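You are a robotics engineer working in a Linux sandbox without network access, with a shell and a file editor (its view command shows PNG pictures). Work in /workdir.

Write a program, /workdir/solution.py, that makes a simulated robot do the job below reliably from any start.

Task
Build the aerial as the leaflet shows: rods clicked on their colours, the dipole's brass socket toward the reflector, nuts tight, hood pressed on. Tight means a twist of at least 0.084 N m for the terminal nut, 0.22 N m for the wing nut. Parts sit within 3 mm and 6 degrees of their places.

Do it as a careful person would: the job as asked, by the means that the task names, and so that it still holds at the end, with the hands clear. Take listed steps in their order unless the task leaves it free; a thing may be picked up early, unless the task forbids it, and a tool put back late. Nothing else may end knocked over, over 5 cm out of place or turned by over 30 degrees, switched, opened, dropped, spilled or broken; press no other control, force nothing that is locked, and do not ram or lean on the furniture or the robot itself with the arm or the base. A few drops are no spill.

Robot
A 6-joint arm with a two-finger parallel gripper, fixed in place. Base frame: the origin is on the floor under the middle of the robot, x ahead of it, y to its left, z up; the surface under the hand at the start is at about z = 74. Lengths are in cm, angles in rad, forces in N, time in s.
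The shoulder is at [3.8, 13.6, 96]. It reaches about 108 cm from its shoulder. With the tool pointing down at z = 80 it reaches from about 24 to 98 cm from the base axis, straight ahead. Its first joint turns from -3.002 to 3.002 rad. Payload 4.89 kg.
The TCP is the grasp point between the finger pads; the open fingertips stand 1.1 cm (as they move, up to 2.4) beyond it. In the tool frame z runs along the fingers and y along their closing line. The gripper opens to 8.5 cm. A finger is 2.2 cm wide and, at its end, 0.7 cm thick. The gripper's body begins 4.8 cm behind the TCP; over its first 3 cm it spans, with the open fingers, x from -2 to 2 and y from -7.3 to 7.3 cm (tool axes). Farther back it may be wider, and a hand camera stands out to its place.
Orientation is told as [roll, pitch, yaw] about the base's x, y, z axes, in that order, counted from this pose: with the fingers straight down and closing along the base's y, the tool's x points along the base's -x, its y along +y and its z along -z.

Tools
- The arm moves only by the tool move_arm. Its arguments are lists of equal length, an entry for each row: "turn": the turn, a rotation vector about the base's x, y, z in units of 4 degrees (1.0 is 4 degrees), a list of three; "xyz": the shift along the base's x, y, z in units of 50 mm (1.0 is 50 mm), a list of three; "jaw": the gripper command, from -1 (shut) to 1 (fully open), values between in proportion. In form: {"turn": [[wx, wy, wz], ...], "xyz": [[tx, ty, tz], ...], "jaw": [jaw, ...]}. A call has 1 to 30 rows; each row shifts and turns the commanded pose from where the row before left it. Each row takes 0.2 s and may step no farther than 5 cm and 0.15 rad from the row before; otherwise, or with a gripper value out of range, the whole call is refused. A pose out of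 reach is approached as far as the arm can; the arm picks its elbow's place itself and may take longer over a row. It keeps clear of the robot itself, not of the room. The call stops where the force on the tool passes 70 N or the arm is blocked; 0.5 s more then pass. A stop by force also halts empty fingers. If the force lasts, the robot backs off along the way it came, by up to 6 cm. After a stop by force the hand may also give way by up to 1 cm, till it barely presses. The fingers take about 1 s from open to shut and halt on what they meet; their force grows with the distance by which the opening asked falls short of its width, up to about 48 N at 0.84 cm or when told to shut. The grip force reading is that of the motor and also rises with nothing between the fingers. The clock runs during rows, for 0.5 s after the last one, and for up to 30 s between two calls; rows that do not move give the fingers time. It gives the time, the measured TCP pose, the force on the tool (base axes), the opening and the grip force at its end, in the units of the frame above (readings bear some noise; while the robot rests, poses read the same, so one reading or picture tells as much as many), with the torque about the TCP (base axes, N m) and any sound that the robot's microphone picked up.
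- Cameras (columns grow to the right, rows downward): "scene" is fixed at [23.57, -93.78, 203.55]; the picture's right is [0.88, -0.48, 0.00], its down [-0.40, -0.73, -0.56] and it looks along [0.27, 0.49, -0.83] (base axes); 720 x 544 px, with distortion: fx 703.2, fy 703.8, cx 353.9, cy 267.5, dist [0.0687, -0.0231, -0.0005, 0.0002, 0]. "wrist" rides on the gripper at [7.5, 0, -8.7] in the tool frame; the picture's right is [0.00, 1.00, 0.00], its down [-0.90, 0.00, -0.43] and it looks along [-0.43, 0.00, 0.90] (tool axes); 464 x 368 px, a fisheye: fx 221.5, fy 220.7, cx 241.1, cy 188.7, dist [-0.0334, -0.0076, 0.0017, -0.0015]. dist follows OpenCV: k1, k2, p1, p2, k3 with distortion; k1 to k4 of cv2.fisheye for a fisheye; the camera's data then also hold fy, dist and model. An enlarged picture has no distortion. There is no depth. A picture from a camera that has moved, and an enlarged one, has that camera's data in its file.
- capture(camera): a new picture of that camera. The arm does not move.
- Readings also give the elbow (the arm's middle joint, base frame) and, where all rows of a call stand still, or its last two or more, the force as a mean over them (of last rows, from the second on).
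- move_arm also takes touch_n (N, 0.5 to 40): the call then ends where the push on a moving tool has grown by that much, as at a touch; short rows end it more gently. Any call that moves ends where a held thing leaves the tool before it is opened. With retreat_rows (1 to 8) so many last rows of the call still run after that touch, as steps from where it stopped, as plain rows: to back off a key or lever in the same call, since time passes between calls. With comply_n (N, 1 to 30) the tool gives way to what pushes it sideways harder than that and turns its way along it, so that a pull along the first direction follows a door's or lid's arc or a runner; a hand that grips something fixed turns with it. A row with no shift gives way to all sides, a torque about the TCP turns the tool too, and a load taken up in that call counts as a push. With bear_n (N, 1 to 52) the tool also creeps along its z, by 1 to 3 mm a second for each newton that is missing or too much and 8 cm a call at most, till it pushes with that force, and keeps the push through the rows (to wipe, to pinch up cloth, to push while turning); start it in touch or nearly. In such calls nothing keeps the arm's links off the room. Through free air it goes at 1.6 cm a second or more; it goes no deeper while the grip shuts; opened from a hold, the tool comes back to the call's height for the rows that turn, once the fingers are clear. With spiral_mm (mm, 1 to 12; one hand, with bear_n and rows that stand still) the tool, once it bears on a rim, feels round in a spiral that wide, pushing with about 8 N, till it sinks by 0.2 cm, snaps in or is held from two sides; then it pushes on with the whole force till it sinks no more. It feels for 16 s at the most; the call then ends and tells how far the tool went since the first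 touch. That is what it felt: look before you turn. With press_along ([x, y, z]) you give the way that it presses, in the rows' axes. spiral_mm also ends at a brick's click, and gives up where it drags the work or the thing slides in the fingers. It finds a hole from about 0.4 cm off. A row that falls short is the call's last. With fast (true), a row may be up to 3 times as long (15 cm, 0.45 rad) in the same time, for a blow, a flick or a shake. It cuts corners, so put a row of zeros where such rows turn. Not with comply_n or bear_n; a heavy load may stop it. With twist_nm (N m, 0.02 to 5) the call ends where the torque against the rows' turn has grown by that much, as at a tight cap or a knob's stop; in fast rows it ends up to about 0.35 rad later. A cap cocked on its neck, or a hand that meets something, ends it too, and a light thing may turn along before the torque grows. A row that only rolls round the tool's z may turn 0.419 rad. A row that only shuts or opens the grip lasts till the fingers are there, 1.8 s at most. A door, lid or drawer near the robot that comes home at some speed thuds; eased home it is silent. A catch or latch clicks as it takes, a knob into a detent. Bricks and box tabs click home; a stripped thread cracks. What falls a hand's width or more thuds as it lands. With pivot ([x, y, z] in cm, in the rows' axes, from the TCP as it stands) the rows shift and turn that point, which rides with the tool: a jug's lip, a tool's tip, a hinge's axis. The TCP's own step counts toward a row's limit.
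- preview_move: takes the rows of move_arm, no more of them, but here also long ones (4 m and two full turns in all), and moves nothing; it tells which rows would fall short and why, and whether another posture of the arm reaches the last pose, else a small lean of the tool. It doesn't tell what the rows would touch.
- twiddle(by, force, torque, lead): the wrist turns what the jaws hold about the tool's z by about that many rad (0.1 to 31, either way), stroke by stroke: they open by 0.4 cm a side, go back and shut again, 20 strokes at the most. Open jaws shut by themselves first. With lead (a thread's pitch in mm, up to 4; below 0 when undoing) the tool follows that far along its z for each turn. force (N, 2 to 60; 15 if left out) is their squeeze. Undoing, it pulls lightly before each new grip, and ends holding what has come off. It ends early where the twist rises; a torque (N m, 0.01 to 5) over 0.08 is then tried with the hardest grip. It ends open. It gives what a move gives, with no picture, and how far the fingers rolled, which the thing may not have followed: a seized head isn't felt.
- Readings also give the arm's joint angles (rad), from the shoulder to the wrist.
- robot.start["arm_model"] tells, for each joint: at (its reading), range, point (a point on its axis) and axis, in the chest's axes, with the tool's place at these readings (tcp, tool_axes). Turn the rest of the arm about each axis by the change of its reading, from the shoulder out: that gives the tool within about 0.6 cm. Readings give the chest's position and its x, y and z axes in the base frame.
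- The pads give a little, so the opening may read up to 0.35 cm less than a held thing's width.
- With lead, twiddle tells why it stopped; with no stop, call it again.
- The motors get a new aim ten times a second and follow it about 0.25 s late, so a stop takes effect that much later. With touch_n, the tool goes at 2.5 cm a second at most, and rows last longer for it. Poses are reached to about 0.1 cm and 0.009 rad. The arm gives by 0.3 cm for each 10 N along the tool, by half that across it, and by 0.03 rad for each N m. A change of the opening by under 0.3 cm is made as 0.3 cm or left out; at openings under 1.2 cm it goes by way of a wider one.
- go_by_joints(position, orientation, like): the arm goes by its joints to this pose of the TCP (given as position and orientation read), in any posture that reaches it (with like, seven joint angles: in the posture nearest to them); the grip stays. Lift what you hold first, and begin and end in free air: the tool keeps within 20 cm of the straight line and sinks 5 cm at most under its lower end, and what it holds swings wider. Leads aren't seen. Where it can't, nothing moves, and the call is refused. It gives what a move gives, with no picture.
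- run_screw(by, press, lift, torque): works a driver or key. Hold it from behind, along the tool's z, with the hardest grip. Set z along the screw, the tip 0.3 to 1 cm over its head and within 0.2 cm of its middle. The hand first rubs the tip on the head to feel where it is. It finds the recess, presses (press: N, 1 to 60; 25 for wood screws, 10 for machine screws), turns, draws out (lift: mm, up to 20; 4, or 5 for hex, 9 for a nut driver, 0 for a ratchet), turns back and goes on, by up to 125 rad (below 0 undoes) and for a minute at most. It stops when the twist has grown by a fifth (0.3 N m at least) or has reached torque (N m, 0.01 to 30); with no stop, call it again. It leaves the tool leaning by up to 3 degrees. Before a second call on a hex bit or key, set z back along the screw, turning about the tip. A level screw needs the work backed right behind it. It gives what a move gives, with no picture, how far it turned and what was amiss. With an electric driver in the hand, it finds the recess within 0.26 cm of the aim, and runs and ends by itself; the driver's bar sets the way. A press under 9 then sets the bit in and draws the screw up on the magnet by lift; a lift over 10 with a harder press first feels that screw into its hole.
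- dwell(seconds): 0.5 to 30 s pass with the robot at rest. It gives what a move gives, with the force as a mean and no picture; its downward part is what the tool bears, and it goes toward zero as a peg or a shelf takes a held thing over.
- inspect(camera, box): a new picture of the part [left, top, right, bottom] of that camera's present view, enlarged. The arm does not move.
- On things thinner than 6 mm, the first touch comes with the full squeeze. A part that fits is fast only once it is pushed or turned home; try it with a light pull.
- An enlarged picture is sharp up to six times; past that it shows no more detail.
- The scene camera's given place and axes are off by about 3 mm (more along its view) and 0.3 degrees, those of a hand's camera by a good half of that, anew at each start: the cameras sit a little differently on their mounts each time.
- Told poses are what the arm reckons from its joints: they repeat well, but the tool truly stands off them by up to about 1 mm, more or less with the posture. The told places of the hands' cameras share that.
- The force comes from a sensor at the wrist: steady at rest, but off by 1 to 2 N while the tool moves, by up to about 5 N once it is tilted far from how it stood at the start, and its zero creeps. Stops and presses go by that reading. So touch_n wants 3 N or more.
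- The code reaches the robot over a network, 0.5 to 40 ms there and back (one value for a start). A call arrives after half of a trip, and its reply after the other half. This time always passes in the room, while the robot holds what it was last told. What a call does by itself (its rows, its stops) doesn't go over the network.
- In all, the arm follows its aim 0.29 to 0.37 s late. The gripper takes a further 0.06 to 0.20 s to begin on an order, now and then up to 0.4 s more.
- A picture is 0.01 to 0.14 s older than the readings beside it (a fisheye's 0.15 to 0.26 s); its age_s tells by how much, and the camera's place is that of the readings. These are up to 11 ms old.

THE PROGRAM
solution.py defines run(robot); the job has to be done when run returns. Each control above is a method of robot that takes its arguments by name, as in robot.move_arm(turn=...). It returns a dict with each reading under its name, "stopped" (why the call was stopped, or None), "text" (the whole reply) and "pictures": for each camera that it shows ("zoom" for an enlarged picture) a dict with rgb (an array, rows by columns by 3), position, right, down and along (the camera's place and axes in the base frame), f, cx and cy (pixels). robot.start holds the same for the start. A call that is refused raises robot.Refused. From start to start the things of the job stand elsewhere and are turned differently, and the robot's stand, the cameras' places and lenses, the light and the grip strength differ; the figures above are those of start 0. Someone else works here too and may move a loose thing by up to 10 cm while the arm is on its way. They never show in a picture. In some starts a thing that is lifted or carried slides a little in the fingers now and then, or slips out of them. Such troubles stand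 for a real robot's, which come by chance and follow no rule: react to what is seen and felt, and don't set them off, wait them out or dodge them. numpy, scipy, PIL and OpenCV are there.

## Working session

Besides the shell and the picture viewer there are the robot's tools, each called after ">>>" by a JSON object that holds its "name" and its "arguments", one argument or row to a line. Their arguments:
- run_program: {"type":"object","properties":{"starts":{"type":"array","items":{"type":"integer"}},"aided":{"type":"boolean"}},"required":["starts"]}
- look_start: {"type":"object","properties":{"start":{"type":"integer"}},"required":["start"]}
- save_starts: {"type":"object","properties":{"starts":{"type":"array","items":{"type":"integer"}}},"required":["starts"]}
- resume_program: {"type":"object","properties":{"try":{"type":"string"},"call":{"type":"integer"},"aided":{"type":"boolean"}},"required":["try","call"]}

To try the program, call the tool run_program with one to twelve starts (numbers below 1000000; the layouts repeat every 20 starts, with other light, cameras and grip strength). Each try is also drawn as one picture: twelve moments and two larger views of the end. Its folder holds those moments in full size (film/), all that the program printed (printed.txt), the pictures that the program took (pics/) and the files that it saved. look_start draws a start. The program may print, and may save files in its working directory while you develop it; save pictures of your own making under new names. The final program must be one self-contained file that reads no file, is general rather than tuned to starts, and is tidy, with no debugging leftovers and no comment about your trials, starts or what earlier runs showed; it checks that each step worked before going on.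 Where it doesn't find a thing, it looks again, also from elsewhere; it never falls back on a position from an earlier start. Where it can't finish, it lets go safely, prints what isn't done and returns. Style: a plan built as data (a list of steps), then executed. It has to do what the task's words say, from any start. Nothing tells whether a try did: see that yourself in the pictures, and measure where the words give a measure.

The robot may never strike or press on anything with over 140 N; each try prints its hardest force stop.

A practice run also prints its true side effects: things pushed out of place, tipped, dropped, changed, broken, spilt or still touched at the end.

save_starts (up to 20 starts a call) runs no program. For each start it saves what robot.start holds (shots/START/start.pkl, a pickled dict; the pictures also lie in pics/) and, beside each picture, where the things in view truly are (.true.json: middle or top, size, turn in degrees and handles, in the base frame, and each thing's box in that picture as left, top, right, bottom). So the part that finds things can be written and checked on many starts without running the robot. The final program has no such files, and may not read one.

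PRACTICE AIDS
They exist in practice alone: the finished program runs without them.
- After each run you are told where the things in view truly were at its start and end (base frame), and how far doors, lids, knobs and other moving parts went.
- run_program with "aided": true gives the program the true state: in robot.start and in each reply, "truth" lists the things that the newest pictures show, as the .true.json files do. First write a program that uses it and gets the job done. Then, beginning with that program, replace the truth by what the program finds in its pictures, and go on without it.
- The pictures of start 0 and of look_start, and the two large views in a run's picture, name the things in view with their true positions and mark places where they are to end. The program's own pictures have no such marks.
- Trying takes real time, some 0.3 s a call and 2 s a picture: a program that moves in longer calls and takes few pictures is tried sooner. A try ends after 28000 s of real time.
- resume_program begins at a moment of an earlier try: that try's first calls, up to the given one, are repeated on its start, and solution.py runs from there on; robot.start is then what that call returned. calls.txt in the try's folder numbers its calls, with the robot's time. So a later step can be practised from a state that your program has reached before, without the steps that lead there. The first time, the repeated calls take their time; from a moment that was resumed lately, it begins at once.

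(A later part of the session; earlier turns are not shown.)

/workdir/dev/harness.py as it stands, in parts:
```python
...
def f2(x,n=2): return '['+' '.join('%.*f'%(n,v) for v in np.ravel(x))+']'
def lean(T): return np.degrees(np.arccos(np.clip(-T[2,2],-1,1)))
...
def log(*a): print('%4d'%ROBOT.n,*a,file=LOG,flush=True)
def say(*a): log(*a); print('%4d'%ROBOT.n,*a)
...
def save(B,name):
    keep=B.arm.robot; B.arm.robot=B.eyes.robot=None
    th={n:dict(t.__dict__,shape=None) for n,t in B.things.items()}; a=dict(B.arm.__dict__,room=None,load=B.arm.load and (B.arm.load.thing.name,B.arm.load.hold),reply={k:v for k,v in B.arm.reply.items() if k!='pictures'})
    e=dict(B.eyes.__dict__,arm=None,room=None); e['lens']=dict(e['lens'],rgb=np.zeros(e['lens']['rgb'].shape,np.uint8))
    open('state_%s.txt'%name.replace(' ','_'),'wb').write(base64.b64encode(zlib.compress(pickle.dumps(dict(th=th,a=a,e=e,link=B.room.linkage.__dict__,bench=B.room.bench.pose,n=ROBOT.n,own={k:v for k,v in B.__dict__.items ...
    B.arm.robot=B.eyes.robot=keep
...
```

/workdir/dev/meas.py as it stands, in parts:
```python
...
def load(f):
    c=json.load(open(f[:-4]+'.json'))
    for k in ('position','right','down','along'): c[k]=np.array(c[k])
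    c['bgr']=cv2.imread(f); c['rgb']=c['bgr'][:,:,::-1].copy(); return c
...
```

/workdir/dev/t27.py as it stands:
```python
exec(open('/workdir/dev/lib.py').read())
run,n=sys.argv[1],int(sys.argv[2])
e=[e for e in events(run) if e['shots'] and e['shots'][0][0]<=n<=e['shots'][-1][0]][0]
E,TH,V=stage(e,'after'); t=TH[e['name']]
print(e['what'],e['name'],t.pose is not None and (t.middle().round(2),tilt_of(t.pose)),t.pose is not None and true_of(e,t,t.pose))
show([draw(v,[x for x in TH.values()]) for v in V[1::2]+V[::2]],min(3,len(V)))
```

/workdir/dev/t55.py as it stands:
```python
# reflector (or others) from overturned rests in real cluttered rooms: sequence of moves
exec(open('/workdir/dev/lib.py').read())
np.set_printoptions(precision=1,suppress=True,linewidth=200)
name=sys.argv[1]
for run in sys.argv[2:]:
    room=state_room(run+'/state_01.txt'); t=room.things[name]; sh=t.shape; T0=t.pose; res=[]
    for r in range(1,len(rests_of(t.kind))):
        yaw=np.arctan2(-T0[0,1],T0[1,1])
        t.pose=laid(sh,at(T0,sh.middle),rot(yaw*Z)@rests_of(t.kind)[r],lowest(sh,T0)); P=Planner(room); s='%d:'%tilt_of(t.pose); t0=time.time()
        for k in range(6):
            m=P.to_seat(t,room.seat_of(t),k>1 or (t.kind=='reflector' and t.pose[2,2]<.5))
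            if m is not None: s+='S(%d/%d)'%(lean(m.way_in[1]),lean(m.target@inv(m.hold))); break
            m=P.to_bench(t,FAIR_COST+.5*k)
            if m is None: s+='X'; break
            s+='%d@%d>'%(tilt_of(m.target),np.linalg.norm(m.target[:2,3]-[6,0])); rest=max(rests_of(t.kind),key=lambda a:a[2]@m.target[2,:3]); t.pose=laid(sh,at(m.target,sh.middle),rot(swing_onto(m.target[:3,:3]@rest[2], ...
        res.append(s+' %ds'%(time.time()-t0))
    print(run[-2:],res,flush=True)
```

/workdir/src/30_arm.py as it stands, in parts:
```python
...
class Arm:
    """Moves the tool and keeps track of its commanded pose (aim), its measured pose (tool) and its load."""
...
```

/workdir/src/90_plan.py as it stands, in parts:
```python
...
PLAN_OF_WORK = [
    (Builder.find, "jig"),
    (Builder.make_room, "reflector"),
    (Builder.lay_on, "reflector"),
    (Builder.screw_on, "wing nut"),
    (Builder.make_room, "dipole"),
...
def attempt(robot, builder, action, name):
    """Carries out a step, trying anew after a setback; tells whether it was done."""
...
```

```bash
cd /workdir; cat dev/mk.sh; cat > dev/drop.py <<'EOF'
DICE=np.random.default_rng(); DROPPED=[]
_rows=Arm.rows
def rows(s,poses):
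    r=_rows(s,poses); n=len(poses)
    if s.load and getattr(s,'travelling',False) and n>9 and s.load.thing.name not in DROPPED and DICE.random()<(.3 if 'rod' in s.load.thing.name else .7):
        i=DICE.integers(0,n-7); DROPPED.append(s.load.thing.name); say('DROPPING',s.load.thing.name,'near',f2(poses[i+2][:3,3],0),'lean %d'%lean(poses[i+2]))
        for j in range(i,i+4): r['jaw'][j]=min(s.jaw+.6,1)
        s.late=True
    return r
Arm.rows=rows
_travel=Arm.travel
def travel(s,g):
    s.travelling=True
    try: return _travel(s,g)
    finally: s.travelling=False
Arm.travel=travel
def script(B):
    t0=time.process_time()
    for i,(action,name) in enumerate(PLAN_OF_WORK):
        if i<getattr(B,'step',0): continue
        ok=attempt(ROBOT,B,action,name); B.step=i+1; save(B,'%02d'%i); log('=== done',ok,action.__name__,name,'t',B.arm.reply.get('t'),'cpu %d'%(time.process_time()-t0))
        if not ok: say('FAILED',action.__name__,name); return
    say('BUILT')
EOF
dev/mk.sh dev/drop.py
```

```text
#!/bin/bash
# mk.sh script.py [state file]: builds a development solution.py; prints the call to resume from
cd /workdir; cat src/*.py dev/harness.py $1 > solution.py
if [ -n "$2" ]; then echo "STATE='$(cat $2)'" >> solution.py; python3 -c "
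import pickle,zlib,base64;print('resume at call',pickle.loads(zlib.decompress(base64.b64decode(open('$2').read())))['n'])"; else echo "STATE=None" >> solution.py; fi
python3 -m py_compile solution.py
```

>>> {"name": "run_program", "arguments": {
  "starts": [101,102,103,104,105,107],
  "aided": true
}}

```text
start 101: the program ran to its end; ended at 1981 s after 1334 calls; force stops 0; side effects: none; picture: runs/050_start101/film.png
truly, at the start (base frame, cm): reflector bar middle [56.2, 22.6, 75.0], turned 34.0 degrees; balun board middle [41.8, 13.5, 74.6], turned 137.0 degrees; wing nut middle [82.6, -4.4, 74.7], turned -1.0 degrees; folded dipole middle [83.2, 12.7, 76.1], turned -136.0 degrees; terminal nut middle [38.7, 8.8, 74.6], turned -73.0 degrees; terminal nut middle [58.8, -1.4, 74.6], turned 3.0 degrees; weather hood middle [66.3, -17.3, 75.9], turned -45.0 degrees; director rod middle [32.5, 52.3, 75.0], turned 99.0 degrees; director rod middle [7.4, 65.4, 75.0], turned 107.0 degrees; director rod middle [36.4, 18.6, 75.0], turned 152.0 degrees; director rod middle [4.6, 53.9, 75.0], turned -142.0 degrees; director rod middle [24.7, 32.4, 75.0], turned -71.0 degrees; leaflet middle [66.8, 51.1, 87.3], turned -41.0 degrees; short batten middle [62.1, 5.5, 75.2], turned -45.0 degrees
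truly, at the end (base frame, cm): reflector bar middle [30.7, 41.8, 79.8], turned 135.0 degrees; wing nut middle [30.8, 41.8, 81.7], turned -78.0 degrees; folded dipole middle [35.9, 36.6, 81.0], turned -45.0 degrees; weather hood middle [36.3, 36.3, 83.1], turned -45.0 degrees; director rod middle [40.9, 31.7, 80.3], turned 135.0 degrees; director rod middle [44.8, 27.8, 80.3], turned 135.0 degrees; director rod middle [48.6, 23.9, 80.3], turned -45.0 degrees; director rod middle [52.5, 20.0, 80.3], turned -45.0 degrees; director rod middle [56.4, 16.1, 80.3], turned -45.0 degrees; short batten middle [62.1, 5.5, 75.2], turned -45.0 degrees; narrow board middle [73.4, -3.5, 74.4], turned -46.0 degrees; leaflet middle [66.8, 51.2, 87.3], turned -41.0 degrees
 134 DROPPING reflector near [49 41 88] lean 0
 135 SETBACK the reflector slipped out of the fingers op [2.79, 1.8, 1.8, 0.97]
lay_on, reflector: the reflector slipped out of the fingers
 193 DROPPING wing nut near [81 -13 81] lean 47
 194 SETBACK the wing nut slipped out of the fingers op [4.69, 3.72, 3.72, 2.84]
screw_on, wing nut: the wing nut slipped out of the fingers
 380 DROPPING dipole near [53 32 89] lean 0
 381 SETBACK the dipole slipped out of the fingers op [5.19, 4.2, 4.2, 3.32]
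click_on, dipole: the dipole slipped out of the fingers
 496 DROPPING first nut near [69 13 88] lean 33
 498 SETBACK the first nut slipped out of the fingers op [1.28, 1.28, 0.4, 0.4]
screw_on, first nut: the first nut slipped out of the fingers
 641 DROPPING second nut near [57 12 88] lean 8
 642 SETBACK the second nut slipped out of the fingers op [2.29, 1.28, 1.28, 0.35]
screw_on, second nut: the second nut slipped out of the fingers
 802 DROPPING hood near [45 31 89] lean 1
 803 SETBACK the hood slipped out of the fingers op [5.24, 4.2, 4.2, 3.81]
click_on, hood: the hood slipped out of the fingers
 948 DROPPING orange rod near [9 68 82] lean 25
 949 SETBACK the orange rod slipped out of the fingers op [3.52, 2.55, 2.55, 1.61]
click_on, orange rod: the orange rod slipped out of the fingers
1058 DROPPING yellow rod near [52 2 89] lean 0
1059 SETBACK the yellow rod slipped out of the fingers op [2.97, 2.0, 2.0, 1.08]
click_on, yellow rod: the yellow rod slipped out of the fingers
1125 DROPPING green rod near [0 53 82] lean 14
1126 SETBACK the green rod slipped out of the fingers op [3.56, 2.55, 2.55, 1.61]
click_on, green rod: the green rod slipped out of the fingers
1236 DROPPING blue rod near [52 39 89] lean 0
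1237 SETBACK the blue rod slipped out of the fingers op [2.97, 2.0, 2.0, 1.08]
click_on, blue rod: the blue rod slipped out of the fingers
1302 SETBACK the arm does not reach there op [2.55, 3.67, 3.67, 3.67]
click_on, blue rod: the arm does not reach there
1334 BUILT

start 102: the program ran to its end; ended at 1902 s after 1324 calls; force stops 0; side effects: none; picture: runs/050_start102/film.png
truly, at the start (base frame, cm): reflector bar middle [43.0, -41.6, 75.0], turned -178.0 degrees; balun board middle [86.3, -29.4, 74.6], turned -152.0 degrees; wing nut middle [47.5, -22.8, 74.7], turned 133.0 degrees; folded dipole middle [62.4, -31.6, 76.1], turned 40.0 degrees; terminal nut middle [49.4, -29.5, 74.6], turned -51.0 degrees; terminal nut middle [51.7, -10.0, 74.6], turned 105.0 degrees; weather hood middle [61.4, -55.3, 75.4], turned 109.0 degrees; director rod middle [46.5, 13.1, 75.0], turned -90.0 degrees; director rod middle [44.7, 24.5, 75.0], turned -93.0 degrees; director rod middle [62.1, 18.4, 75.0], turned 147.0 degrees; director rod middle [54.1, 3.3, 75.0], turned -151.0 degrees; director rod middle [61.8, 45.4, 75.0], turned -125.0 degrees; short batten middle [56.2, -35.1, 75.2], turned -93.0 degrees; narrow board middle [58.3, -46.8, 74.4], turned -90.0 degrees
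truly, at the end (base frame, cm): reflector bar middle [61.3, 12.8, 79.8], turned -90.0 degrees; wing nut middle [61.3, 12.8, 81.7], turned -65.0 degrees; folded dipole middle [61.3, 5.5, 81.0], turned -90.0 degrees; weather hood middle [61.3, 5.0, 83.1], turned 90.0 degrees; director rod middle [61.3, -1.5, 80.3], turned 90.0 degrees; director rod middle [61.3, -7.0, 80.3], turned 90.0 degrees; director rod middle [61.3, -12.5, 80.3], turned 90.0 degrees; director rod middle [61.3, -18.0, 80.3], turned 90.0 degrees; director rod middle [61.3, -23.5, 80.3], turned -90.0 degrees; short batten middle [56.2, -35.1, 75.2], turned -93.0 degrees; narrow board middle [58.3, -46.8, 74.4], turned -90.0 degrees; leaflet middle [84.4, 4.0, 87.3], turned -84.0 degrees
  90 DROPPING red rod near [48 20 82] lean 32
  91 SETBACK the red rod slipped out of the fingers op [3.53, 2.57, 2.57, 1.55]
make_room, reflector: the red rod slipped out of the fingers
 172 DROPPING wing nut near [48 -22 82] lean 13
 173 SETBACK the wing nut slipped out of the fingers op [4.72, 3.73, 3.73, 2.81]
screw_on, wing nut: the wing nut slipped out of the fingers
 317 DROPPING dipole near [76 -37 88] lean 0
 318 SETBACK the dipole slipped out of the fingers op [5.21, 4.19, 4.19, 3.33]
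click_on, dipole: the dipole slipped out of the fingers
 431 DROPPING balun near [67 -22 93] lean 0
 432 SETBACK the balun slipped out of the fingers op [2.81, 1.82, 1.82, 0.96]
lay_on, balun: the balun slipped out of the fingers
 491 DROPPING first nut near [49 -14 82] lean 24
 492 SETBACK the first nut slipped out of the fingers op [2.28, 1.29, 1.29, 0.36]
screw_on, first nut: the first nut slipped out of the fingers
 614 DROPPING second nut near [50 -30 82] lean 37
 615 SETBACK the second nut slipped out of the fingers op [2.31, 1.29, 1.29, 0.36]
screw_on, second nut: the second nut slipped out of the fingers
 732 DROPPING hood near [69 -30 89] lean 0
 733 SETBACK the hood slipped out of the fingers op [5.21, 4.19, 4.19, 3.8]
click_on, hood: the hood slipped out of the fingers
 900 DROPPING orange rod near [51 18 94] lean 0
 901 SETBACK the orange rod slipped out of the fingers op [3.0, 2.01, 2.01, 1.09]
click_on, orange rod: the orange rod slipped out of the fingers
 994 SETBACK the yellow rod slipped out of the fingers op [2.01, 2.01, 1.09, 1.09]
click_on, yellow rod: the yellow rod slipped out of the fingers
1075 SETBACK the yellow rod slipped out of the fingers op [2.97, 2.01, 1.09, 1.09]
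click_on, yellow rod: the yellow rod slipped out of the fingers
1141 DROPPING green rod near [48 1 89] lean 0
1142 SETBACK the green rod slipped out of the fingers op [3.04, 2.01, 2.01, 1.09]
click_on, green rod: the green rod slipped out of the fingers
1211 SETBACK the blue rod slipped out of the fingers op [2.57, 2.57, 1.58, 1.58]
click_on, blue rod: the blue rod slipped out of the fingers
1247 DROPPING blue rod near [49 47 87] lean 56
1248 SETBACK the blue rod slipped out of the fingers op [3.46, 2.57, 2.57, 1.55]
click_on, blue rod: the blue rod slipped out of the fingers
1324 BUILT

start 103: the program ran to its end; ended at 453 s after 336 calls; force stops 1, the hardest at 70 N; side effects: none; picture: runs/050_start103/film.png
truly, at the start (base frame, cm): reflector bar middle [58.3, -15.3, 75.0], turned 1.0 degrees; balun board middle [64.2, -18.2, 74.6], turned 103.0 degrees; wing nut middle [96.2, -26.6, 74.7], turned -54.0 degrees; folded dipole middle [89.4, 10.0, 76.1], turned -4.0 degrees; terminal nut middle [95.5, 5.7, 74.6], turned 45.0 degrees; terminal nut middle [89.7, -5.0, 74.6], turned -137.0 degrees; weather hood middle [75.9, -27.8, 76.2], turned 38.0 degrees; director rod middle [66.9, 23.4, 75.0], turned -60.0 degrees; director rod middle [89.2, 34.4, 75.0], turned 165.0 degrees; director rod middle [79.6, 24.7, 75.6], turned -24.0 degrees; director rod middle [63.6, 69.6, 75.0], turned 92.0 degrees; director rod middle [67.2, 37.2, 75.0], turned -104.0 degrees; short batten middle [77.8, -10.0, 75.2], turned -90.0 degrees
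truly, at the end (base frame, cm): reflector bar middle [84.5, -16.5, 74.9], turned -75.0 degrees; balun board middle [65.4, -18.4, 74.6], turned 100.0 degrees; wing nut middle [96.2, -26.6, 74.7], turned -54.0 degrees; folded dipole middle [89.4, 10.0, 76.1], turned -4.0 degrees; terminal nut middle [95.5, 5.7, 74.6], turned 45.0 degrees; terminal nut middle [89.7, -5.0, 74.6], turned -137.0 degrees; weather hood middle [75.9, -27.8, 76.2], turned 38.0 degrees; director rod middle [66.9, 23.4, 75.0], turned -60.0 degrees; director rod middle [67.4, 4.3, 75.5], turned -161.0 degrees; director rod middle [65.7, -5.3, 75.0], turned -166.0 degrees; director rod middle [63.6, 69.6, 75.0], turned 92.0 degrees; director rod middle [70.0, 32.2, 75.5], turned -28.0 degrees; short batten middle [77.8, -10.0, 75.2], turned -90.0 degrees; narrow board middle [77.3, -25.8, 74.4], turned -93.0 degrees
 137 DROPPING blue rod near [63 35 82] lean 29
 138 SETBACK the blue rod slipped out of the fingers op [3.6, 2.56, 2.56, 1.6]
make_room, reflector: the blue rod slipped out of the fingers
 153 DROPPING reflector near [63 -9 88] lean 0
 154 SETBACK the reflector slipped out of the fingers op [2.8, 1.81, 1.81, 0.92]
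lay_on, reflector: the reflector slipped out of the fingers
 191 SETBACK the fingers did not close on the reflector as they should op [2.76, 0.92, 2.84, 2.84]
lay_on, reflector: the fingers did not close on the reflector as they should
 207 SETBACK the fingers did not close on the reflector as they should op [2.84, 0.84, 2.76, 2.76]
lay_on, reflector: the fingers did not close on the reflector as they should
 223 SETBACK the fingers did not close on the reflector as they should op [2.76, 0.92, 2.8, 2.8]
lay_on, reflector: the fingers did not close on the reflector as they should
 238 SETBACK the reflector slipped out of the fingers op [None, 2.84, 1.55, 0.92]
lay_on, reflector: the reflector slipped out of the fingers
 306 SETBACK the fingers did not close on the reflector as they should op [2.76, 0.97, 2.76, 2.76]
lay_on, reflector: the fingers did not close on the reflector as they should
 320 SETBACK the fingers met something on their way to the reflector op [2.76, None, 2.76, 2.76]
lay_on, reflector: the fingers met something on their way to the reflector
 336 SETBACK the fingers did not close on the reflector as they should op [2.84, 0.88, 2.76, 2.76]
lay_on, reflector: the fingers did not close on the reflector as they should
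 336 FAILED lay_on reflector

start 104: the program ran to its end; ended at 1983 s after 1354 calls; force stops 0; side effects: none; picture: runs/050_start104/film.png
truly, at the start (base frame, cm): reflector bar middle [39.8, -60.2, 75.0], turned 167.0 degrees; balun board middle [65.0, -30.9, 74.6], turned -80.0 degrees; wing nut middle [40.5, -24.6, 74.7], turned 86.0 degrees; folded dipole middle [56.1, -60.1, 76.1], turned 78.0 degrees; terminal nut middle [63.7, -14.6, 74.6], turned -151.0 degrees; terminal nut middle [73.4, -39.0, 74.6], turned 24.0 degrees; weather hood middle [63.0, -22.1, 75.8], turned 123.0 degrees; director rod middle [43.4, 18.4, 75.0], turned -138.0 degrees; director rod middle [53.9, 42.4, 75.0], turned 125.0 degrees; director rod middle [43.9, -13.7, 75.0], turned 175.0 degrees; director rod middle [65.7, 14.5, 75.0], turned 171.0 degrees; director rod middle [37.2, 2.9, 75.0], turned -33.0 degrees
truly, at the end (base frame, cm): reflector bar middle [56.3, 7.8, 79.8], turned -90.0 degrees; wing nut middle [56.3, 7.8, 81.7], turned 56.0 degrees; folded dipole middle [56.3, 0.5, 81.0], turned -90.0 degrees; weather hood middle [56.3, 0.0, 83.1], turned 90.0 degrees; director rod middle [56.3, -6.5, 80.3], turned -90.0 degrees; director rod middle [56.3, -12.0, 80.3], turned 90.0 degrees; director rod middle [56.3, -17.5, 80.3], turned -90.0 degrees; director rod middle [56.3, -23.0, 80.3], turned 90.0 degrees; director rod middle [56.3, -28.5, 80.3], turned 90.0 degrees; short batten middle [52.8, -40.0, 75.2], turned -90.0 degrees; narrow board middle [53.3, -51.8, 74.4], turned -90.0 degrees; leaflet middle [85.9, 2.2, 87.3], turned -83.0 degrees
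  87 SETBACK the red rod has moved op [None, 4.04, 4.04, None]
make_room, reflector: the red rod has moved
 156 DROPPING reflector near [61 2 88] lean 0
 158 SETBACK the reflector slipped out of the fingers op [1.8, 1.8, 0.8, 0.8]
lay_on, reflector: the reflector slipped out of the fingers
 216 DROPPING wing nut near [41 -28 82] lean 16
 217 SETBACK the wing nut slipped out of the fingers op [4.72, 3.72, 3.72, 2.76]
screw_on, wing nut: the wing nut slipped out of the fingers
 505 DROPPING first nut near [47 -23 82] lean 0
 506 SETBACK the first nut slipped out of the fingers op [2.28, 1.2, 1.2, 0.48]
screw_on, first nut: the first nut slipped out of the fingers
 667 DROPPING second nut near [71 -38 81] lean 40
 668 SETBACK the second nut slipped out of the fingers op [2.32, 1.28, 1.28, 0.4]
screw_on, second nut: the second nut slipped out of the fingers
 829 DROPPING hood near [62 -14 89] lean 2
 830 SETBACK the hood slipped out of the fingers op [5.24, 4.2, 4.2, 3.84]
click_on, hood: the hood slipped out of the fingers
 920 DROPPING red rod near [57 5 94] lean 0
 921 SETBACK the red rod slipped out of the fingers op [3.0, 2.0, 2.0, 1.08]
click_on, red rod: the red rod slipped out of the fingers
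1218 DROPPING blue rod near [62 -13 94] lean 0
1219 SETBACK the blue rod slipped out of the fingers op [2.96, 2.0, 2.0, 1.08]
click_on, blue rod: the blue rod slipped out of the fingers
1279 SETBACK the blue rod slipped out of the fingers op [2.56, 2.56, 1.6, 1.6]
click_on, blue rod: the blue rod slipped out of the fingers
1354 BUILT

start 105: the program ran to its end; ended at 2054 s after 1407 calls; force stops 0; side effects: none; picture: runs/050_start105/film.png
truly, at the start (base frame, cm): reflector bar middle [69.0, 24.5, 75.6], turned -67.0 degrees; balun board middle [59.0, 6.6, 74.6], turned 42.0 degrees; wing nut middle [72.7, 0.1, 74.7], turned -92.0 degrees; folded dipole middle [81.5, -12.7, 76.3], turned 96.0 degrees; terminal nut middle [61.0, -9.5, 74.6], turned 165.0 degrees; terminal nut middle [55.6, -2.6, 74.6], turned -134.0 degrees; weather hood middle [77.2, -32.5, 75.4], turned 118.0 degrees; director rod middle [59.9, 35.7, 75.0], turned -113.0 degrees; director rod middle [53.3, 51.1, 75.0], turned -21.0 degrees; director rod middle [86.4, 19.8, 75.0], turned 173.0 degrees; director rod middle [78.9, 53.8, 75.0], turned -62.0 degrees; director rod middle [68.6, 67.8, 75.0], turned 88.0 degrees; narrow board middle [68.3, -21.8, 74.4], turned -90.0 degrees; short batten middle [74.8, -11.0, 75.2], turned -87.0 degrees
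truly, at the end (base frame, cm): reflector bar middle [71.3, 37.8, 79.8], turned -90.0 degrees; wing nut middle [71.3, 37.8, 81.7], turned 58.0 degrees; folded dipole middle [71.3, 30.5, 81.0], turned -90.0 degrees; weather hood middle [71.3, 30.0, 83.1], turned 90.0 degrees; director rod middle [71.3, 23.5, 80.3], turned -90.0 degrees; director rod middle [71.3, 18.0, 80.3], turned -90.0 degrees; director rod middle [71.3, 12.5, 80.3], turned -90.0 degrees; director rod middle [71.3, 7.0, 80.3], turned -90.0 degrees; director rod middle [71.3, 1.5, 80.3], turned -90.0 degrees; short batten middle [74.8, -11.0, 75.2], turned -87.0 degrees; narrow board middle [68.3, -21.8, 74.4], turned -90.0 degrees; leaflet middle [103.3, 24.1, 87.3], turned -87.0 degrees
nut: the wing nut slipped out of the fingers
 177 SETBACK the fingers did not close on the wing nut as they should op [4.65, 2.75, 4.65, 4.65]
screw_on, wing nut: the fingers did not close on the wing nut as they should
 193 SETBACK the fingers did not close on the wing nut as they should op [4.65, 2.65, 4.65, 4.65]
screw_on, wing nut: the fingers did not close on the wing nut as they should
 240 SETBACK the fingers did not close on the wing nut as they should op [4.72, 2.85, 4.72, 4.72]
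screw_on, wing nut: the fingers did not close on the wing nut as they should
 257 SETBACK the fingers did not close on the wing nut as they should op [4.72, 2.85, 4.72, 4.72]
screw_on, wing nut: the fingers did not close on the wing nut as they should
 301 SETBACK the wing nut slipped out of the fingers op [3.67, 3.67, 2.75, 2.75]
screw_on, wing nut: the wing nut slipped out of the fingers
 395 SETBACK the red rod slipped out of the fingers op [2.55, 2.35, 1.6, 1.6]
make_room, dipole: the red rod slipped out of the fingers
 448 DROPPING balun near [67 19 88] lean 0
 449 SETBACK the balun slipped out of the fingers op [2.85, 1.8, 1.8, 0.95]
lay_on, balun: the balun slipped out of the fingers
 508 DROPPING first nut near [61 -10 82] lean 15
 509 SETBACK the first nut slipped out of the fingers op [2.27, 1.27, 1.27, 0.35]
screw_on, first nut: the first nut slipped out of the fingers
 654 DROPPING second nut near [55 -4 81] lean 45
 655 SETBACK the second nut slipped out of the fingers op [2.35, 1.27, 1.27, 0.35]
screw_on, second nut: the second nut slipped out of the fingers
 905 SETBACK the orange rod slipped out of the fingers op [2.55, 2.55, 1.65, 1.65]
click_on, orange rod: the orange rod slipped out of the fingers
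 963 DROPPING orange rod near [56 15 82] lean 5
 964 SETBACK the orange rod slipped out of the fingers op [3.55, 2.55, 2.55, 1.55]
click_on, orange rod: the orange rod slipped out of the fingers
1098 DROPPING yellow rod near [65 11 89] lean 0
1099 SETBACK the yellow rod slipped out of the fingers op [3.0, 2.0, 2.0, 1.07]
click_on, yellow rod: the yellow rod slipped out of the fingers
1232 DROPPING green rod near [67 13 89] lean 0
1233 SETBACK the green rod slipped out of the fingers op [3.0, 2.0, 2.0, 1.07]
click_on, green rod: the green rod slipped out of the fingers
1328 DROPPING blue rod near [66 32 93] lean 2
1329 SETBACK the blue rod slipped out of the fingers op [3.95, 3.0, 3.0, 2.08]
click_on, blue rod: the blue rod slipped out of the fingers
1407 BUILT

start 107: the program ran to its end; ended at 485 s after 350 calls; force stops 0; side effects: wj aerial board was pushed out of place; picture: runs/050_start107/film.png
truly, at the start (base frame, cm): reflector bar middle [60.5, 21.7, 75.6], turned -172.0 degrees; balun board middle [77.8, -11.6, 75.2], turned -142.0 degrees; wing nut middle [94.1, -4.6, 74.7], turned -43.0 degrees; folded dipole middle [94.9, 14.7, 76.1], turned -173.0 degrees; terminal nut middle [92.1, -8.0, 74.6], turned -138.0 degrees; terminal nut middle [62.1, -3.4, 74.6], turned 158.0 degrees; weather hood middle [69.3, -7.0, 75.4], turned -102.0 degrees; director rod middle [46.1, 28.4, 75.0], turned -73.0 degrees; director rod middle [16.8, 62.6, 75.0], turned 161.0 degrees; director rod middle [54.9, 44.8, 75.0], turned -12.0 degrees; director rod middle [43.1, 62.0, 75.0], turned 126.0 degrees; director rod middle [37.3, 36.2, 75.0], turned -25.0 degrees; short batten middle [76.2, 5.5, 75.2], turned -45.0 degrees
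truly, at the end (base frame, cm): reflector bar middle [44.9, 41.9, 79.8], turned -45.0 degrees; balun board middle [77.3, -13.6, 74.6], turned -134.0 degrees; wing nut middle [94.7, -15.5, 74.7], turned 120.0 degrees; folded dipole middle [94.9, 14.7, 76.1], turned -173.0 degrees; terminal nut middle [97.3, -12.5, 74.6], turned -38.0 degrees; terminal nut middle [62.1, -3.4, 74.6], turned 158.0 degrees; weather hood middle [69.3, -7.0, 75.4], turned -102.0 degrees; director rod middle [31.0, 39.9, 75.0], turned -10.0 degrees; director rod middle [43.1, 62.0, 75.0], turned 126.0 degrees; narrow board middle [95.0, -9.0, 74.4], turned -40.0 degrees; short batten middle [76.2, 5.5, 75.2], turned -45.0 degrees
  90 DROPPING red rod near [26 43 88] lean 23
  91 SETBACK the red rod slipped out of the fingers op [3.49, 2.56, 2.56, 1.6]
make_room, reflector: the red rod slipped out of the fingers
 172 DROPPING wing nut near [88 -2 81] lean 9
 173 SETBACK the wing nut slipped out of the fingers op [4.72, 3.72, 3.72, 2.83]
screw_on, wing nut: the wing nut slipped out of the fingers
 230 SETBACK the fingers met something on their way to the wing nut op [4.6, None, 4.6, 4.6]
screw_on, wing nut: the fingers met something on their way to the wing nut
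 244 SETBACK the fingers met something on their way to the wing nut op [4.6, None, 4.6, 4.6]
screw_on, wing nut: the fingers met something on their way to the wing nut
 258 SETBACK the fingers met something on their way to the wing nut op [4.6, None, 4.6, 4.6]
screw_on, wing nut: the fingers met something on their way to the wing nut
 274 SETBACK the fingers did not close on the wing nut as they should op [4.6, 2.73, 4.6, 4.6]
screw_on, wing nut: the fingers did not close on the wing nut as they should
 303 SETBACK the fingers met something on their way to the wing nut op [4.6, None, 4.6, 4.6]
screw_on, wing nut: the fingers met something on their way to the wing nut
 319 SETBACK the fingers did not close on the wing nut as they should op [4.6, 2.73, 4.6, 4.6]
screw_on, wing nut: the fingers did not close on the wing nut as they should
 350 SETBACK the fingers did not close on the wing nut as they should op [4.6, 2.73, 4.6, 4.6]
screw_on, wing nut: the fingers did not close on the wing nut as they should
 350 FAILED screw_on wing nut
```

```bash
cd /workdir; awk '$1>=140' runs/050_start103/log.txt | cut -c1-230 | head -60
```

```text
 147 study reflector True [58.3 -15.4 75.0] tilt 0 lift 0.00 ERR [-0.01 -0.10 0.00] tilt 0/0
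 147 pick reflector w1.80 lean 0/0 hold [-2.52 0.00 2.33] out [-0.0 -0.0 3.0] to [81.2 37.7 80.0] tilt 0
 153   gripped 1.81
 153 DROPPING reflector near [63 -9 88] lean 0
 154 SETBACK the reflector slipped out of the fingers op [2.8, 1.81, 1.81, 0.92]
 175 identify missing []
 184 study reflector True [58.0 -14.5 75.0] tilt 0 lift -0.00 ERR [-1.14 -0.16 0.10] tilt 0/90
 184 pick reflector w1.80 lean 0/0 hold [-2.52 -0.00 2.33] out [0.0 0.0 3.0] to [81.2 37.7 80.0] tilt 0
 191 SETBACK the fingers did not close on the reflector as they should op [2.76, 0.92, 2.84, 2.84]
 200 study reflector True [57.4 -14.8 75.0] tilt 0 lift -0.00 ERR [-1.15 -0.47 0.10] tilt 0/90
 200 pick reflector w1.80 lean 0/0 hold [2.52 0.00 2.33] out [0.0 0.0 3.0] to [81.2 37.7 80.0] tilt 0
 207 SETBACK the fingers did not close on the reflector as they should op [2.84, 0.84, 2.76, 2.76]
 216 study reflector True [56.8 -14.3 75.1] tilt 7 lift 0.00 ERR [-1.31 0.12 0.21] tilt 8/90
 216 pick reflector w1.80 lean 7/0 hold [2.52 0.00 2.33] out [0.0 -0.0 3.0] to [81.2 37.7 80.0] tilt 0
 223 SETBACK the fingers did not close on the reflector as they should op [2.76, 0.92, 2.8, 2.8]
 232 study reflector True [56.3 -14.5 75.1] tilt 7 lift 0.00 ERR [-1.22 -0.14 0.21] tilt 7/90
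 232 pick reflector w1.80 lean 7/0 hold [-2.52 -0.00 2.33] out [0.0 -0.0 3.0] to [81.2 37.7 80.0] tilt 0
 237     move_arm {} 3 p [57.04 -17.09 77.54] F [-0.7 0.0 0.5] M [0.00 -0.11 -0.02] op 1.55 stopped in row 1: the force on the tool passed its limit at 70 N (the readings are from after the stop) 
 238 SETBACK the reflector slipped out of the fingers op [None, 2.84, 1.55, 0.92]
 259 identify missing []
 268 study reflector True [61.0 -14.4 75.0] tilt 179 lift -0.01 ERR [-0.06 -0.11 -0.00] tilt 180/180
 268 pick reflector w2.52 lean 49/40 hold [-0.87 0.00 2.77] out [0.0 0.0 3.0] to [84.6 -16.8 74.9] tilt 89
 274   gripped 2.56
 276   in_hand reflector near [-0.00 0.02 -0.00][-0.0 -0.0 0.0] 0.62 far [0.03 0.02 -0.03][-0.0 -2.0 0.0] 0.78 ERR [-0.00 -0.04 -0.09] tilt 90/90
 278     move_arm {'touch_n': 3} 8 p [85.32 -19.35 76.51] F [-0.2 2.5 0.8] M [-0.27 -0.05 0.06] op 2.56 stopped in row 8: touch 
 290 study reflector False [83.0 -16.5 75.1] tilt 6 lift 0.00 ERR [-1.72 0.74 0.21] tilt 7/90
 299 study reflector True [84.4 -16.2 75.0] tilt 0 lift 0.00 ERR [-0.32 1.02 0.12] tilt 1/90
 299 pick reflector w1.80 lean 0/0 hold [2.52 0.00 2.33] out [-0.0 0.0 3.0] to [81.2 37.7 80.0] tilt 0
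 306 SETBACK the fingers did not close on the reflector as they should op [2.76, 0.97, 2.76, 2.76]
 315 study reflector True [83.7 -16.0 75.0] tilt 1 lift 0.00 ERR [-0.95 0.84 0.14] tilt 2/90
 315 pick reflector w1.80 lean 1/0 hold [-2.52 -0.00 2.33] out [0.0 0.0 3.0] to [81.2 37.7 80.0] tilt 0
 319     move_arm {'touch_n': 5} 8 p [86.14 -15.43 78.19] F [-0.5 0.1 0.7] M [-0.01 -0.05 0.00] op 2.76 stopped in row 7: touch 
 320 SETBACK the fingers met something on their way to the reflector op [2.76, None, 2.76, 2.76]
 329 study reflector True [84.3 -15.8 75.0] tilt 1 lift 0.00 ERR [-0.27 1.01 0.13] tilt 2/90
 329 pick reflector w1.80 lean 1/0 hold [-2.52 0.00 2.53] out [0.0 -0.0 3.0] to [81.2 37.7 80.0] tilt 0
 336 SETBACK the fingers did not close on the reflector as they should op [2.84, 0.88, 2.76, 2.76]
 336 === done False lay_on reflector t 452.5 cpu 65
 336 FAILED lay_on reflector
```

```bash
cd /workdir; awk '$1>=160' runs/050_start107/log.txt | cut -c1-230 | head -60; echo; grep -n "wing nut" runs/050_start105/log.txt | grep -v stroke | cut -c1-200 | head -40
```

```text
 166 study wing nut True [93.9 -4.4 74.7] tilt 90 lift -0.00 ERR [-0.16 0.17 -0.04] tilt 90/90
 166 pick wing nut w3.70 lean 10/51 hold [-0.19 -0.00 1.91] out [0.0 0.0 3.0] to [59.7 5.5 74.3] tilt 28
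 172   gripped 3.72
 172 DROPPING wing nut near [88 -2 81] lean 9
 173 SETBACK the wing nut slipped out of the fingers op [4.72, 3.72, 3.72, 2.83]
 200 identify missing []
 210 study wing nut True [87.6 -6.7 74.7] tilt 85 lift 0.00 ERR [-0.08 0.09 0.05] tilt 86/86
 213     move_arm {'touch_n': 4} 13 p [86.50 -5.56 77.50] F [0.1 0.3 0.0] M [-0.01 0.00 0.02] op 0.0  
 214     move_arm {'bear_n': 7} 4 p [86.54 -5.54 77.41] F [-1.8 0.6 7.4] M [0.00 -0.01 0.02] op 0.0  
 215     move_arm {'bear_n': 7} 10 p [87.74 -8.28 77.41] F [-1.4 2.5 7.3] M [0.01 -0.09 0.01] op 0.0  
 225 study wing nut True [88.8 -9.5 74.7] tilt 86 lift 0.00 ERR [-0.06 0.10 0.04] tilt 87/86
 225 pick wing nut w3.64 lean 36/23 hold [0.23 -0.00 2.18] out [0.0 -0.0 3.0] to [59.7 5.5 74.3] tilt 28
 229     move_arm {'touch_n': 5} 8 p [87.79 -10.15 76.97] F [0.8 0.0 2.0] M [-0.05 0.07 0.01] op 4.6 stopped in row 8: touch 
 230 SETBACK the fingers met something on their way to the wing nut op [4.6, None, 4.6, 4.6]
 239 study wing nut True [88.8 -9.5 74.7] tilt 85 lift 0.00 ERR [-0.07 0.09 0.05] tilt 86/86
 239 pick wing nut w3.64 lean 3/57 hold [-0.50 -0.00 1.68] out [0.0 0.0 3.0] to [57.5 7.4 74.3] tilt 28
 243     move_arm {'touch_n': 5} 9 p [88.44 -9.86 76.74] F [-0.3 -0.4 1.8] M [0.09 0.03 0.04] op 4.6 stopped in row 9: touch 
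 244 SETBACK the fingers met something on their way to the wing nut op [4.6, None, 4.6, 4.6]
 253 study wing nut True [88.8 -9.5 74.8] tilt 86 lift 0.00 ERR [-0.05 0.07 0.05] tilt 87/86
 253 pick wing nut w3.64 lean 51/34 hold [-0.28 -0.00 2.35] out [0.0 0.0 3.0] to [59.3 5.6 74.0] tilt 0
 257     move_arm {'touch_n': 5} 9 p [87.38 -10.51 76.79] F [0.4 -0.3 1.2] M [-0.08 0.07 0.07] op 4.6 stopped in row 9: touch 
 258 SETBACK the fingers met something on their way to the wing nut op [4.6, None, 4.6, 4.6]
 267 study wing nut True [88.8 -9.5 74.8] tilt 85 lift 0.00 ERR [-0.07 0.08 0.05] tilt 85/85
 267 pick wing nut w3.64 lean 30/28 hold [-0.20 -0.00 2.12] out [0.0 0.0 3.0] to [58.9 5.7 74.3] tilt 28
 271     move_arm {'touch_n': 5} 9 p [88.10 -10.09 76.96] F [0.1 -0.6 2.4] M [0.03 0.12 0.07] op 4.6 stopped in row 9: touch 
 274 SETBACK the fingers did not close on the wing nut as they should op [4.6, 2.73, 4.6, 4.6]
 283 study wing nut True [89.6 -10.1 74.8] tilt 83 lift 0.00 ERR [-0.09 0.11 0.07] tilt 84/85
 286     move_arm {'touch_n': 4} 13 p [88.66 -8.90 77.54] F [-0.1 0.1 0.3] M [0.02 -0.04 0.01] op 0.0  
 287     move_arm {'bear_n': 7} 4 p [88.69 -8.85 77.42] F [-1.4 0.4 6.0] M [0.01 -0.03 0.01] op 0.0  
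 288     move_arm {'bear_n': 7} 10 p [90.46 -11.18 77.39] F [-1.7 1.7 7.1] M [0.02 -0.07 0.02] op 0.0  
 298 study wing nut True [91.4 -12.6 74.7] tilt 86 lift 0.00 ERR [-0.14 0.09 0.04] tilt 86/86
 298 pick wing nut w3.64 lean 51/34 hold [0.28 0.00 2.35] out [-0.0 -0.0 3.0] to [59.3 5.6 74.0] tilt 0
 302     move_arm {'touch_n': 5} 8 p [89.74 -13.29 76.80] F [1.5 0.0 1.6] M [-0.10 0.09 0.03] op 4.6 stopped in row 8: touch 
 303 SETBACK the fingers met something on their way to the wing nut op [4.6, None, 4.6, 4.6]
 312 study wing nut True [91.4 -12.6 74.8] tilt 83 lift 0.00 ERR [-0.18 0.09 0.07] tilt 84/84
 312 pick wing nut w3.64 lean 29/28 hold [0.20 0.00 2.12] out [0.0 0.0 3.0] to [59.7 5.5 74.3] tilt 28
 316     move_arm {'touch_n': 5} 9 p [90.63 -13.00 76.96] F [0.7 -0.1 1.5] M [-0.06 0.06 0.02] op 4.6 stopped in row 9: touch 
 319 SETBACK the fingers did not close on the wing nut as they should op [4.6, 2.73, 4.6, 4.6]
 328 study wing nut True [91.9 -13.1 74.8] tilt 83 lift 0.00 ERR [-0.16 0.09 0.08] tilt 83/83
 331     move_arm {'touch_n': 4} 13 p [91.04 -11.82 77.57] F [-0.2 -0.1 0.4] M [0.02 -0.05 0.03] op 0.0  
 332     move_arm {'bear_n': 7} 4 p [91.09 -11.83 77.37] F [-1.2 0.7 7.4] M [-0.04 -0.06 0.01] op 0.0  
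 333     move_arm {'bear_n': 7} 10 p [93.46 -13.53 77.39] F [-2.2 2.1 7.2] M [-0.06 -0.06 0.01] op 0.0  
 343 study wing nut True [94.3 -14.9 74.8] tilt 83 lift 0.00 ERR [-0.11 0.14 0.07] tilt 84/84
 343 pick wing nut w3.64 lean 33/23 hold [-0.23 0.00 2.18] out [-0.0 0.0 3.0] to [58.9 5.7 74.3] tilt 28
 347     move_arm {'touch_n': 5} 8 p [93.36 -15.43 76.97] F [0.8 0.3 1.3] M [-0.08 0.12 0.02] op 4.6 stopped in row 8: touch 
 350 SETBACK the fingers did not close on the wing nut as they should op [4.6, 2.73, 4.6, 4.6]
 350 === done False screw_on wing nut t 484.5 cpu 67
 350 FAILED screw_on wing nut

2:  57 study wing nut True [72.8 0.2 74.7] tilt 89 lift 0.00 ERR [0.10 0.11 -0.03] tilt 90/90
20: 127 study wing nut True [72.8 0.2 74.7] tilt 89 lift -0.00 ERR [0.10 0.13 -0.04] tilt 90/90
21: 127 pick wing nut w3.70 lean 45/26 hold [-1.13 -0.00 1.48] out [1.5 0.4 2.6] to [55.7 18.2 74.9] tilt 108
23: 133 DROPPING wing nut near [58 16 88] lean 28
25: 134 SETBACK the wing nut slipped out of the fingers op [4.72, 3.73, 3.73, 2.85]
27: 170 study wing nut True [55.8 22.9 74.7] tilt 89 lift -0.00 ERR [0.05 0.20 -0.01] tilt 90/90
28: 170 pick wing nut w3.64 lean 0/62 hold [-1.35 -0.00 1.63] out [-0.0 0.0 3.0] to [55.2 23.7 74.3] tilt 28
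29: 177 SETBACK the fingers did not close on the wing nut as they should op [4.65, 2.75, 4.65, 4.65]
30: 186 study wing nut True [55.6 23.1 74.7] tilt 90 lift -0.00 ERR [0.03 0.14 -0.01] tilt 90/90
31: 186 pick wing nut w3.64 lean 50/39 hold [0.24 -0.00 2.29] out [0.0 0.0 3.0] to [54.9 21.0 74.0] tilt 0
33: 193 SETBACK the fingers did not close on the wing nut as they should op [4.65, 2.65, 4.65, 4.65]
34: 202 study wing nut False [59.7 27.8 74.7] tilt 135 lift 0.00 ERR [-0.13 -0.05 0.15] tilt 136/120
35: 211 study wing nut True [59.8 28.0 74.6] tilt 120 lift 0.00 ERR [-0.01 0.11 -0.02] tilt 120/120
36: 211 pick wing nut w3.70 lean 0/11 hold [1.20 -0.00 1.72] out [-0.0 -0.0 3.0] to [54.1 17.8 74.9] tilt 108
38: 219   in_hand wing nut near [0.11 0.12 0.00][0.0 -0.0 -0.0] 0.60 far [0.07 0.12 0.08][0.0 -0.6 -0.0] 0.67 ERR [-0.05 0.09 -0.01] tilt 109/108
40: 233 study wing nut True [55.1 18.0 74.6] tilt 119 lift -0.00 ERR [0.00 0.12 -0.03] tilt 120/120
41: 233 pick wing nut w3.70 lean 49/41 hold [-0.35 -0.00 2.30] out [-0.0 0.0 3.0] to [54.5 17.9 74.3] tilt 28
42: 240 SETBACK the fingers did not close on the wing nut as they should op [4.72, 2.85, 4.72, 4.72]
43: 250 study wing nut True [54.7 18.3 74.6] tilt 119 lift -0.00 ERR [-0.06 0.17 -0.03] tilt 120/120
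44: 250 pick wing nut w3.70 lean 49/41 hold [-0.35 -0.00 2.30] out [0.0 0.0 3.0] to [54.5 17.9 74.3] tilt 28
45: 257 SETBACK the fingers did not close on the wing nut as they should op [4.72, 2.85, 4.72, 4.72]
46: 266 study wing nut True [54.3 18.5 74.6] tilt 119 lift 0.00 ERR [-0.02 0.11 -0.03] tilt 120/120
47: 266 pick wing nut w3.70 lean 49/41 hold [0.35 0.00 2.30] out [0.0 0.0 3.0] to [55.3 18.1 74.3] tilt 28
49: 274   in_hand wing nut near [-0.18 0.14 -0.00][0.0 0.1 -0.0] 0.52 far [-0.27 0.15 0.13][0.0 0.4 0.0] 0.67 ERR [0.14 0.22 -0.06] tilt 29/29
51: 288 study wing nut True [55.6 18.0 74.8] tilt 0 lift 0.00 ERR [0.02 0.14 -0.06] tilt 0/0
52: 288 pick wing nut w3.70 lean 0/0 hold [-0.00 0.00 2.25] out [-0.0 0.0 3.0] to [71.3 37.9 80.8] tilt 0
54: 296   in_hand wing nut near [0.03 0.11 0.00][-0.0 -0.0 0.0] 0.50 far [-0.05 0.11 0.12][-0.0 0.1 0.0] 0.58 ERR [-0.00 0.15 0.02] tilt 0/0
56: 299   brought wing nut [0.04 0.03 0.59]
58: 301 SETBACK the wing nut slipped out of the fingers op [3.67, 3.67, 2.75, 2.75]
73: 378 === done True screw_on wing nut t 545.4 cpu 64
```

```bash
cd /workdir; timeout 100 python3 dev/t27.py runs/050_start103 182 && cp tmp/m1.png tmp/m2.png; timeout 100 python3 dev/t27.py runs/050_start107 222
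```

```text
study reflector (array([ 57.96, -14.46,  75.  ]), np.float64(0.03272192548962035)) {'name': 'reflector bar', 'centre': [59.1, -14.3, 74.9], 'size': [1.8, 24.0, 2.0], 'yaw': -175.0, 'tilt': 90, 'foot_top_z': [74.0, 75.8]}
study wing nut (array([88.84, -9.5 , 74.74]), np.float64(86.51726080440673)) {'name': 'wing nut', 'centre': [88.9, -9.6, 74.7], 'size': [3.7, 1.4, 1.7], 'yaw': 118.0, 'tilt': 86, 'foot_top_z': [73.4, 76.0]}
```

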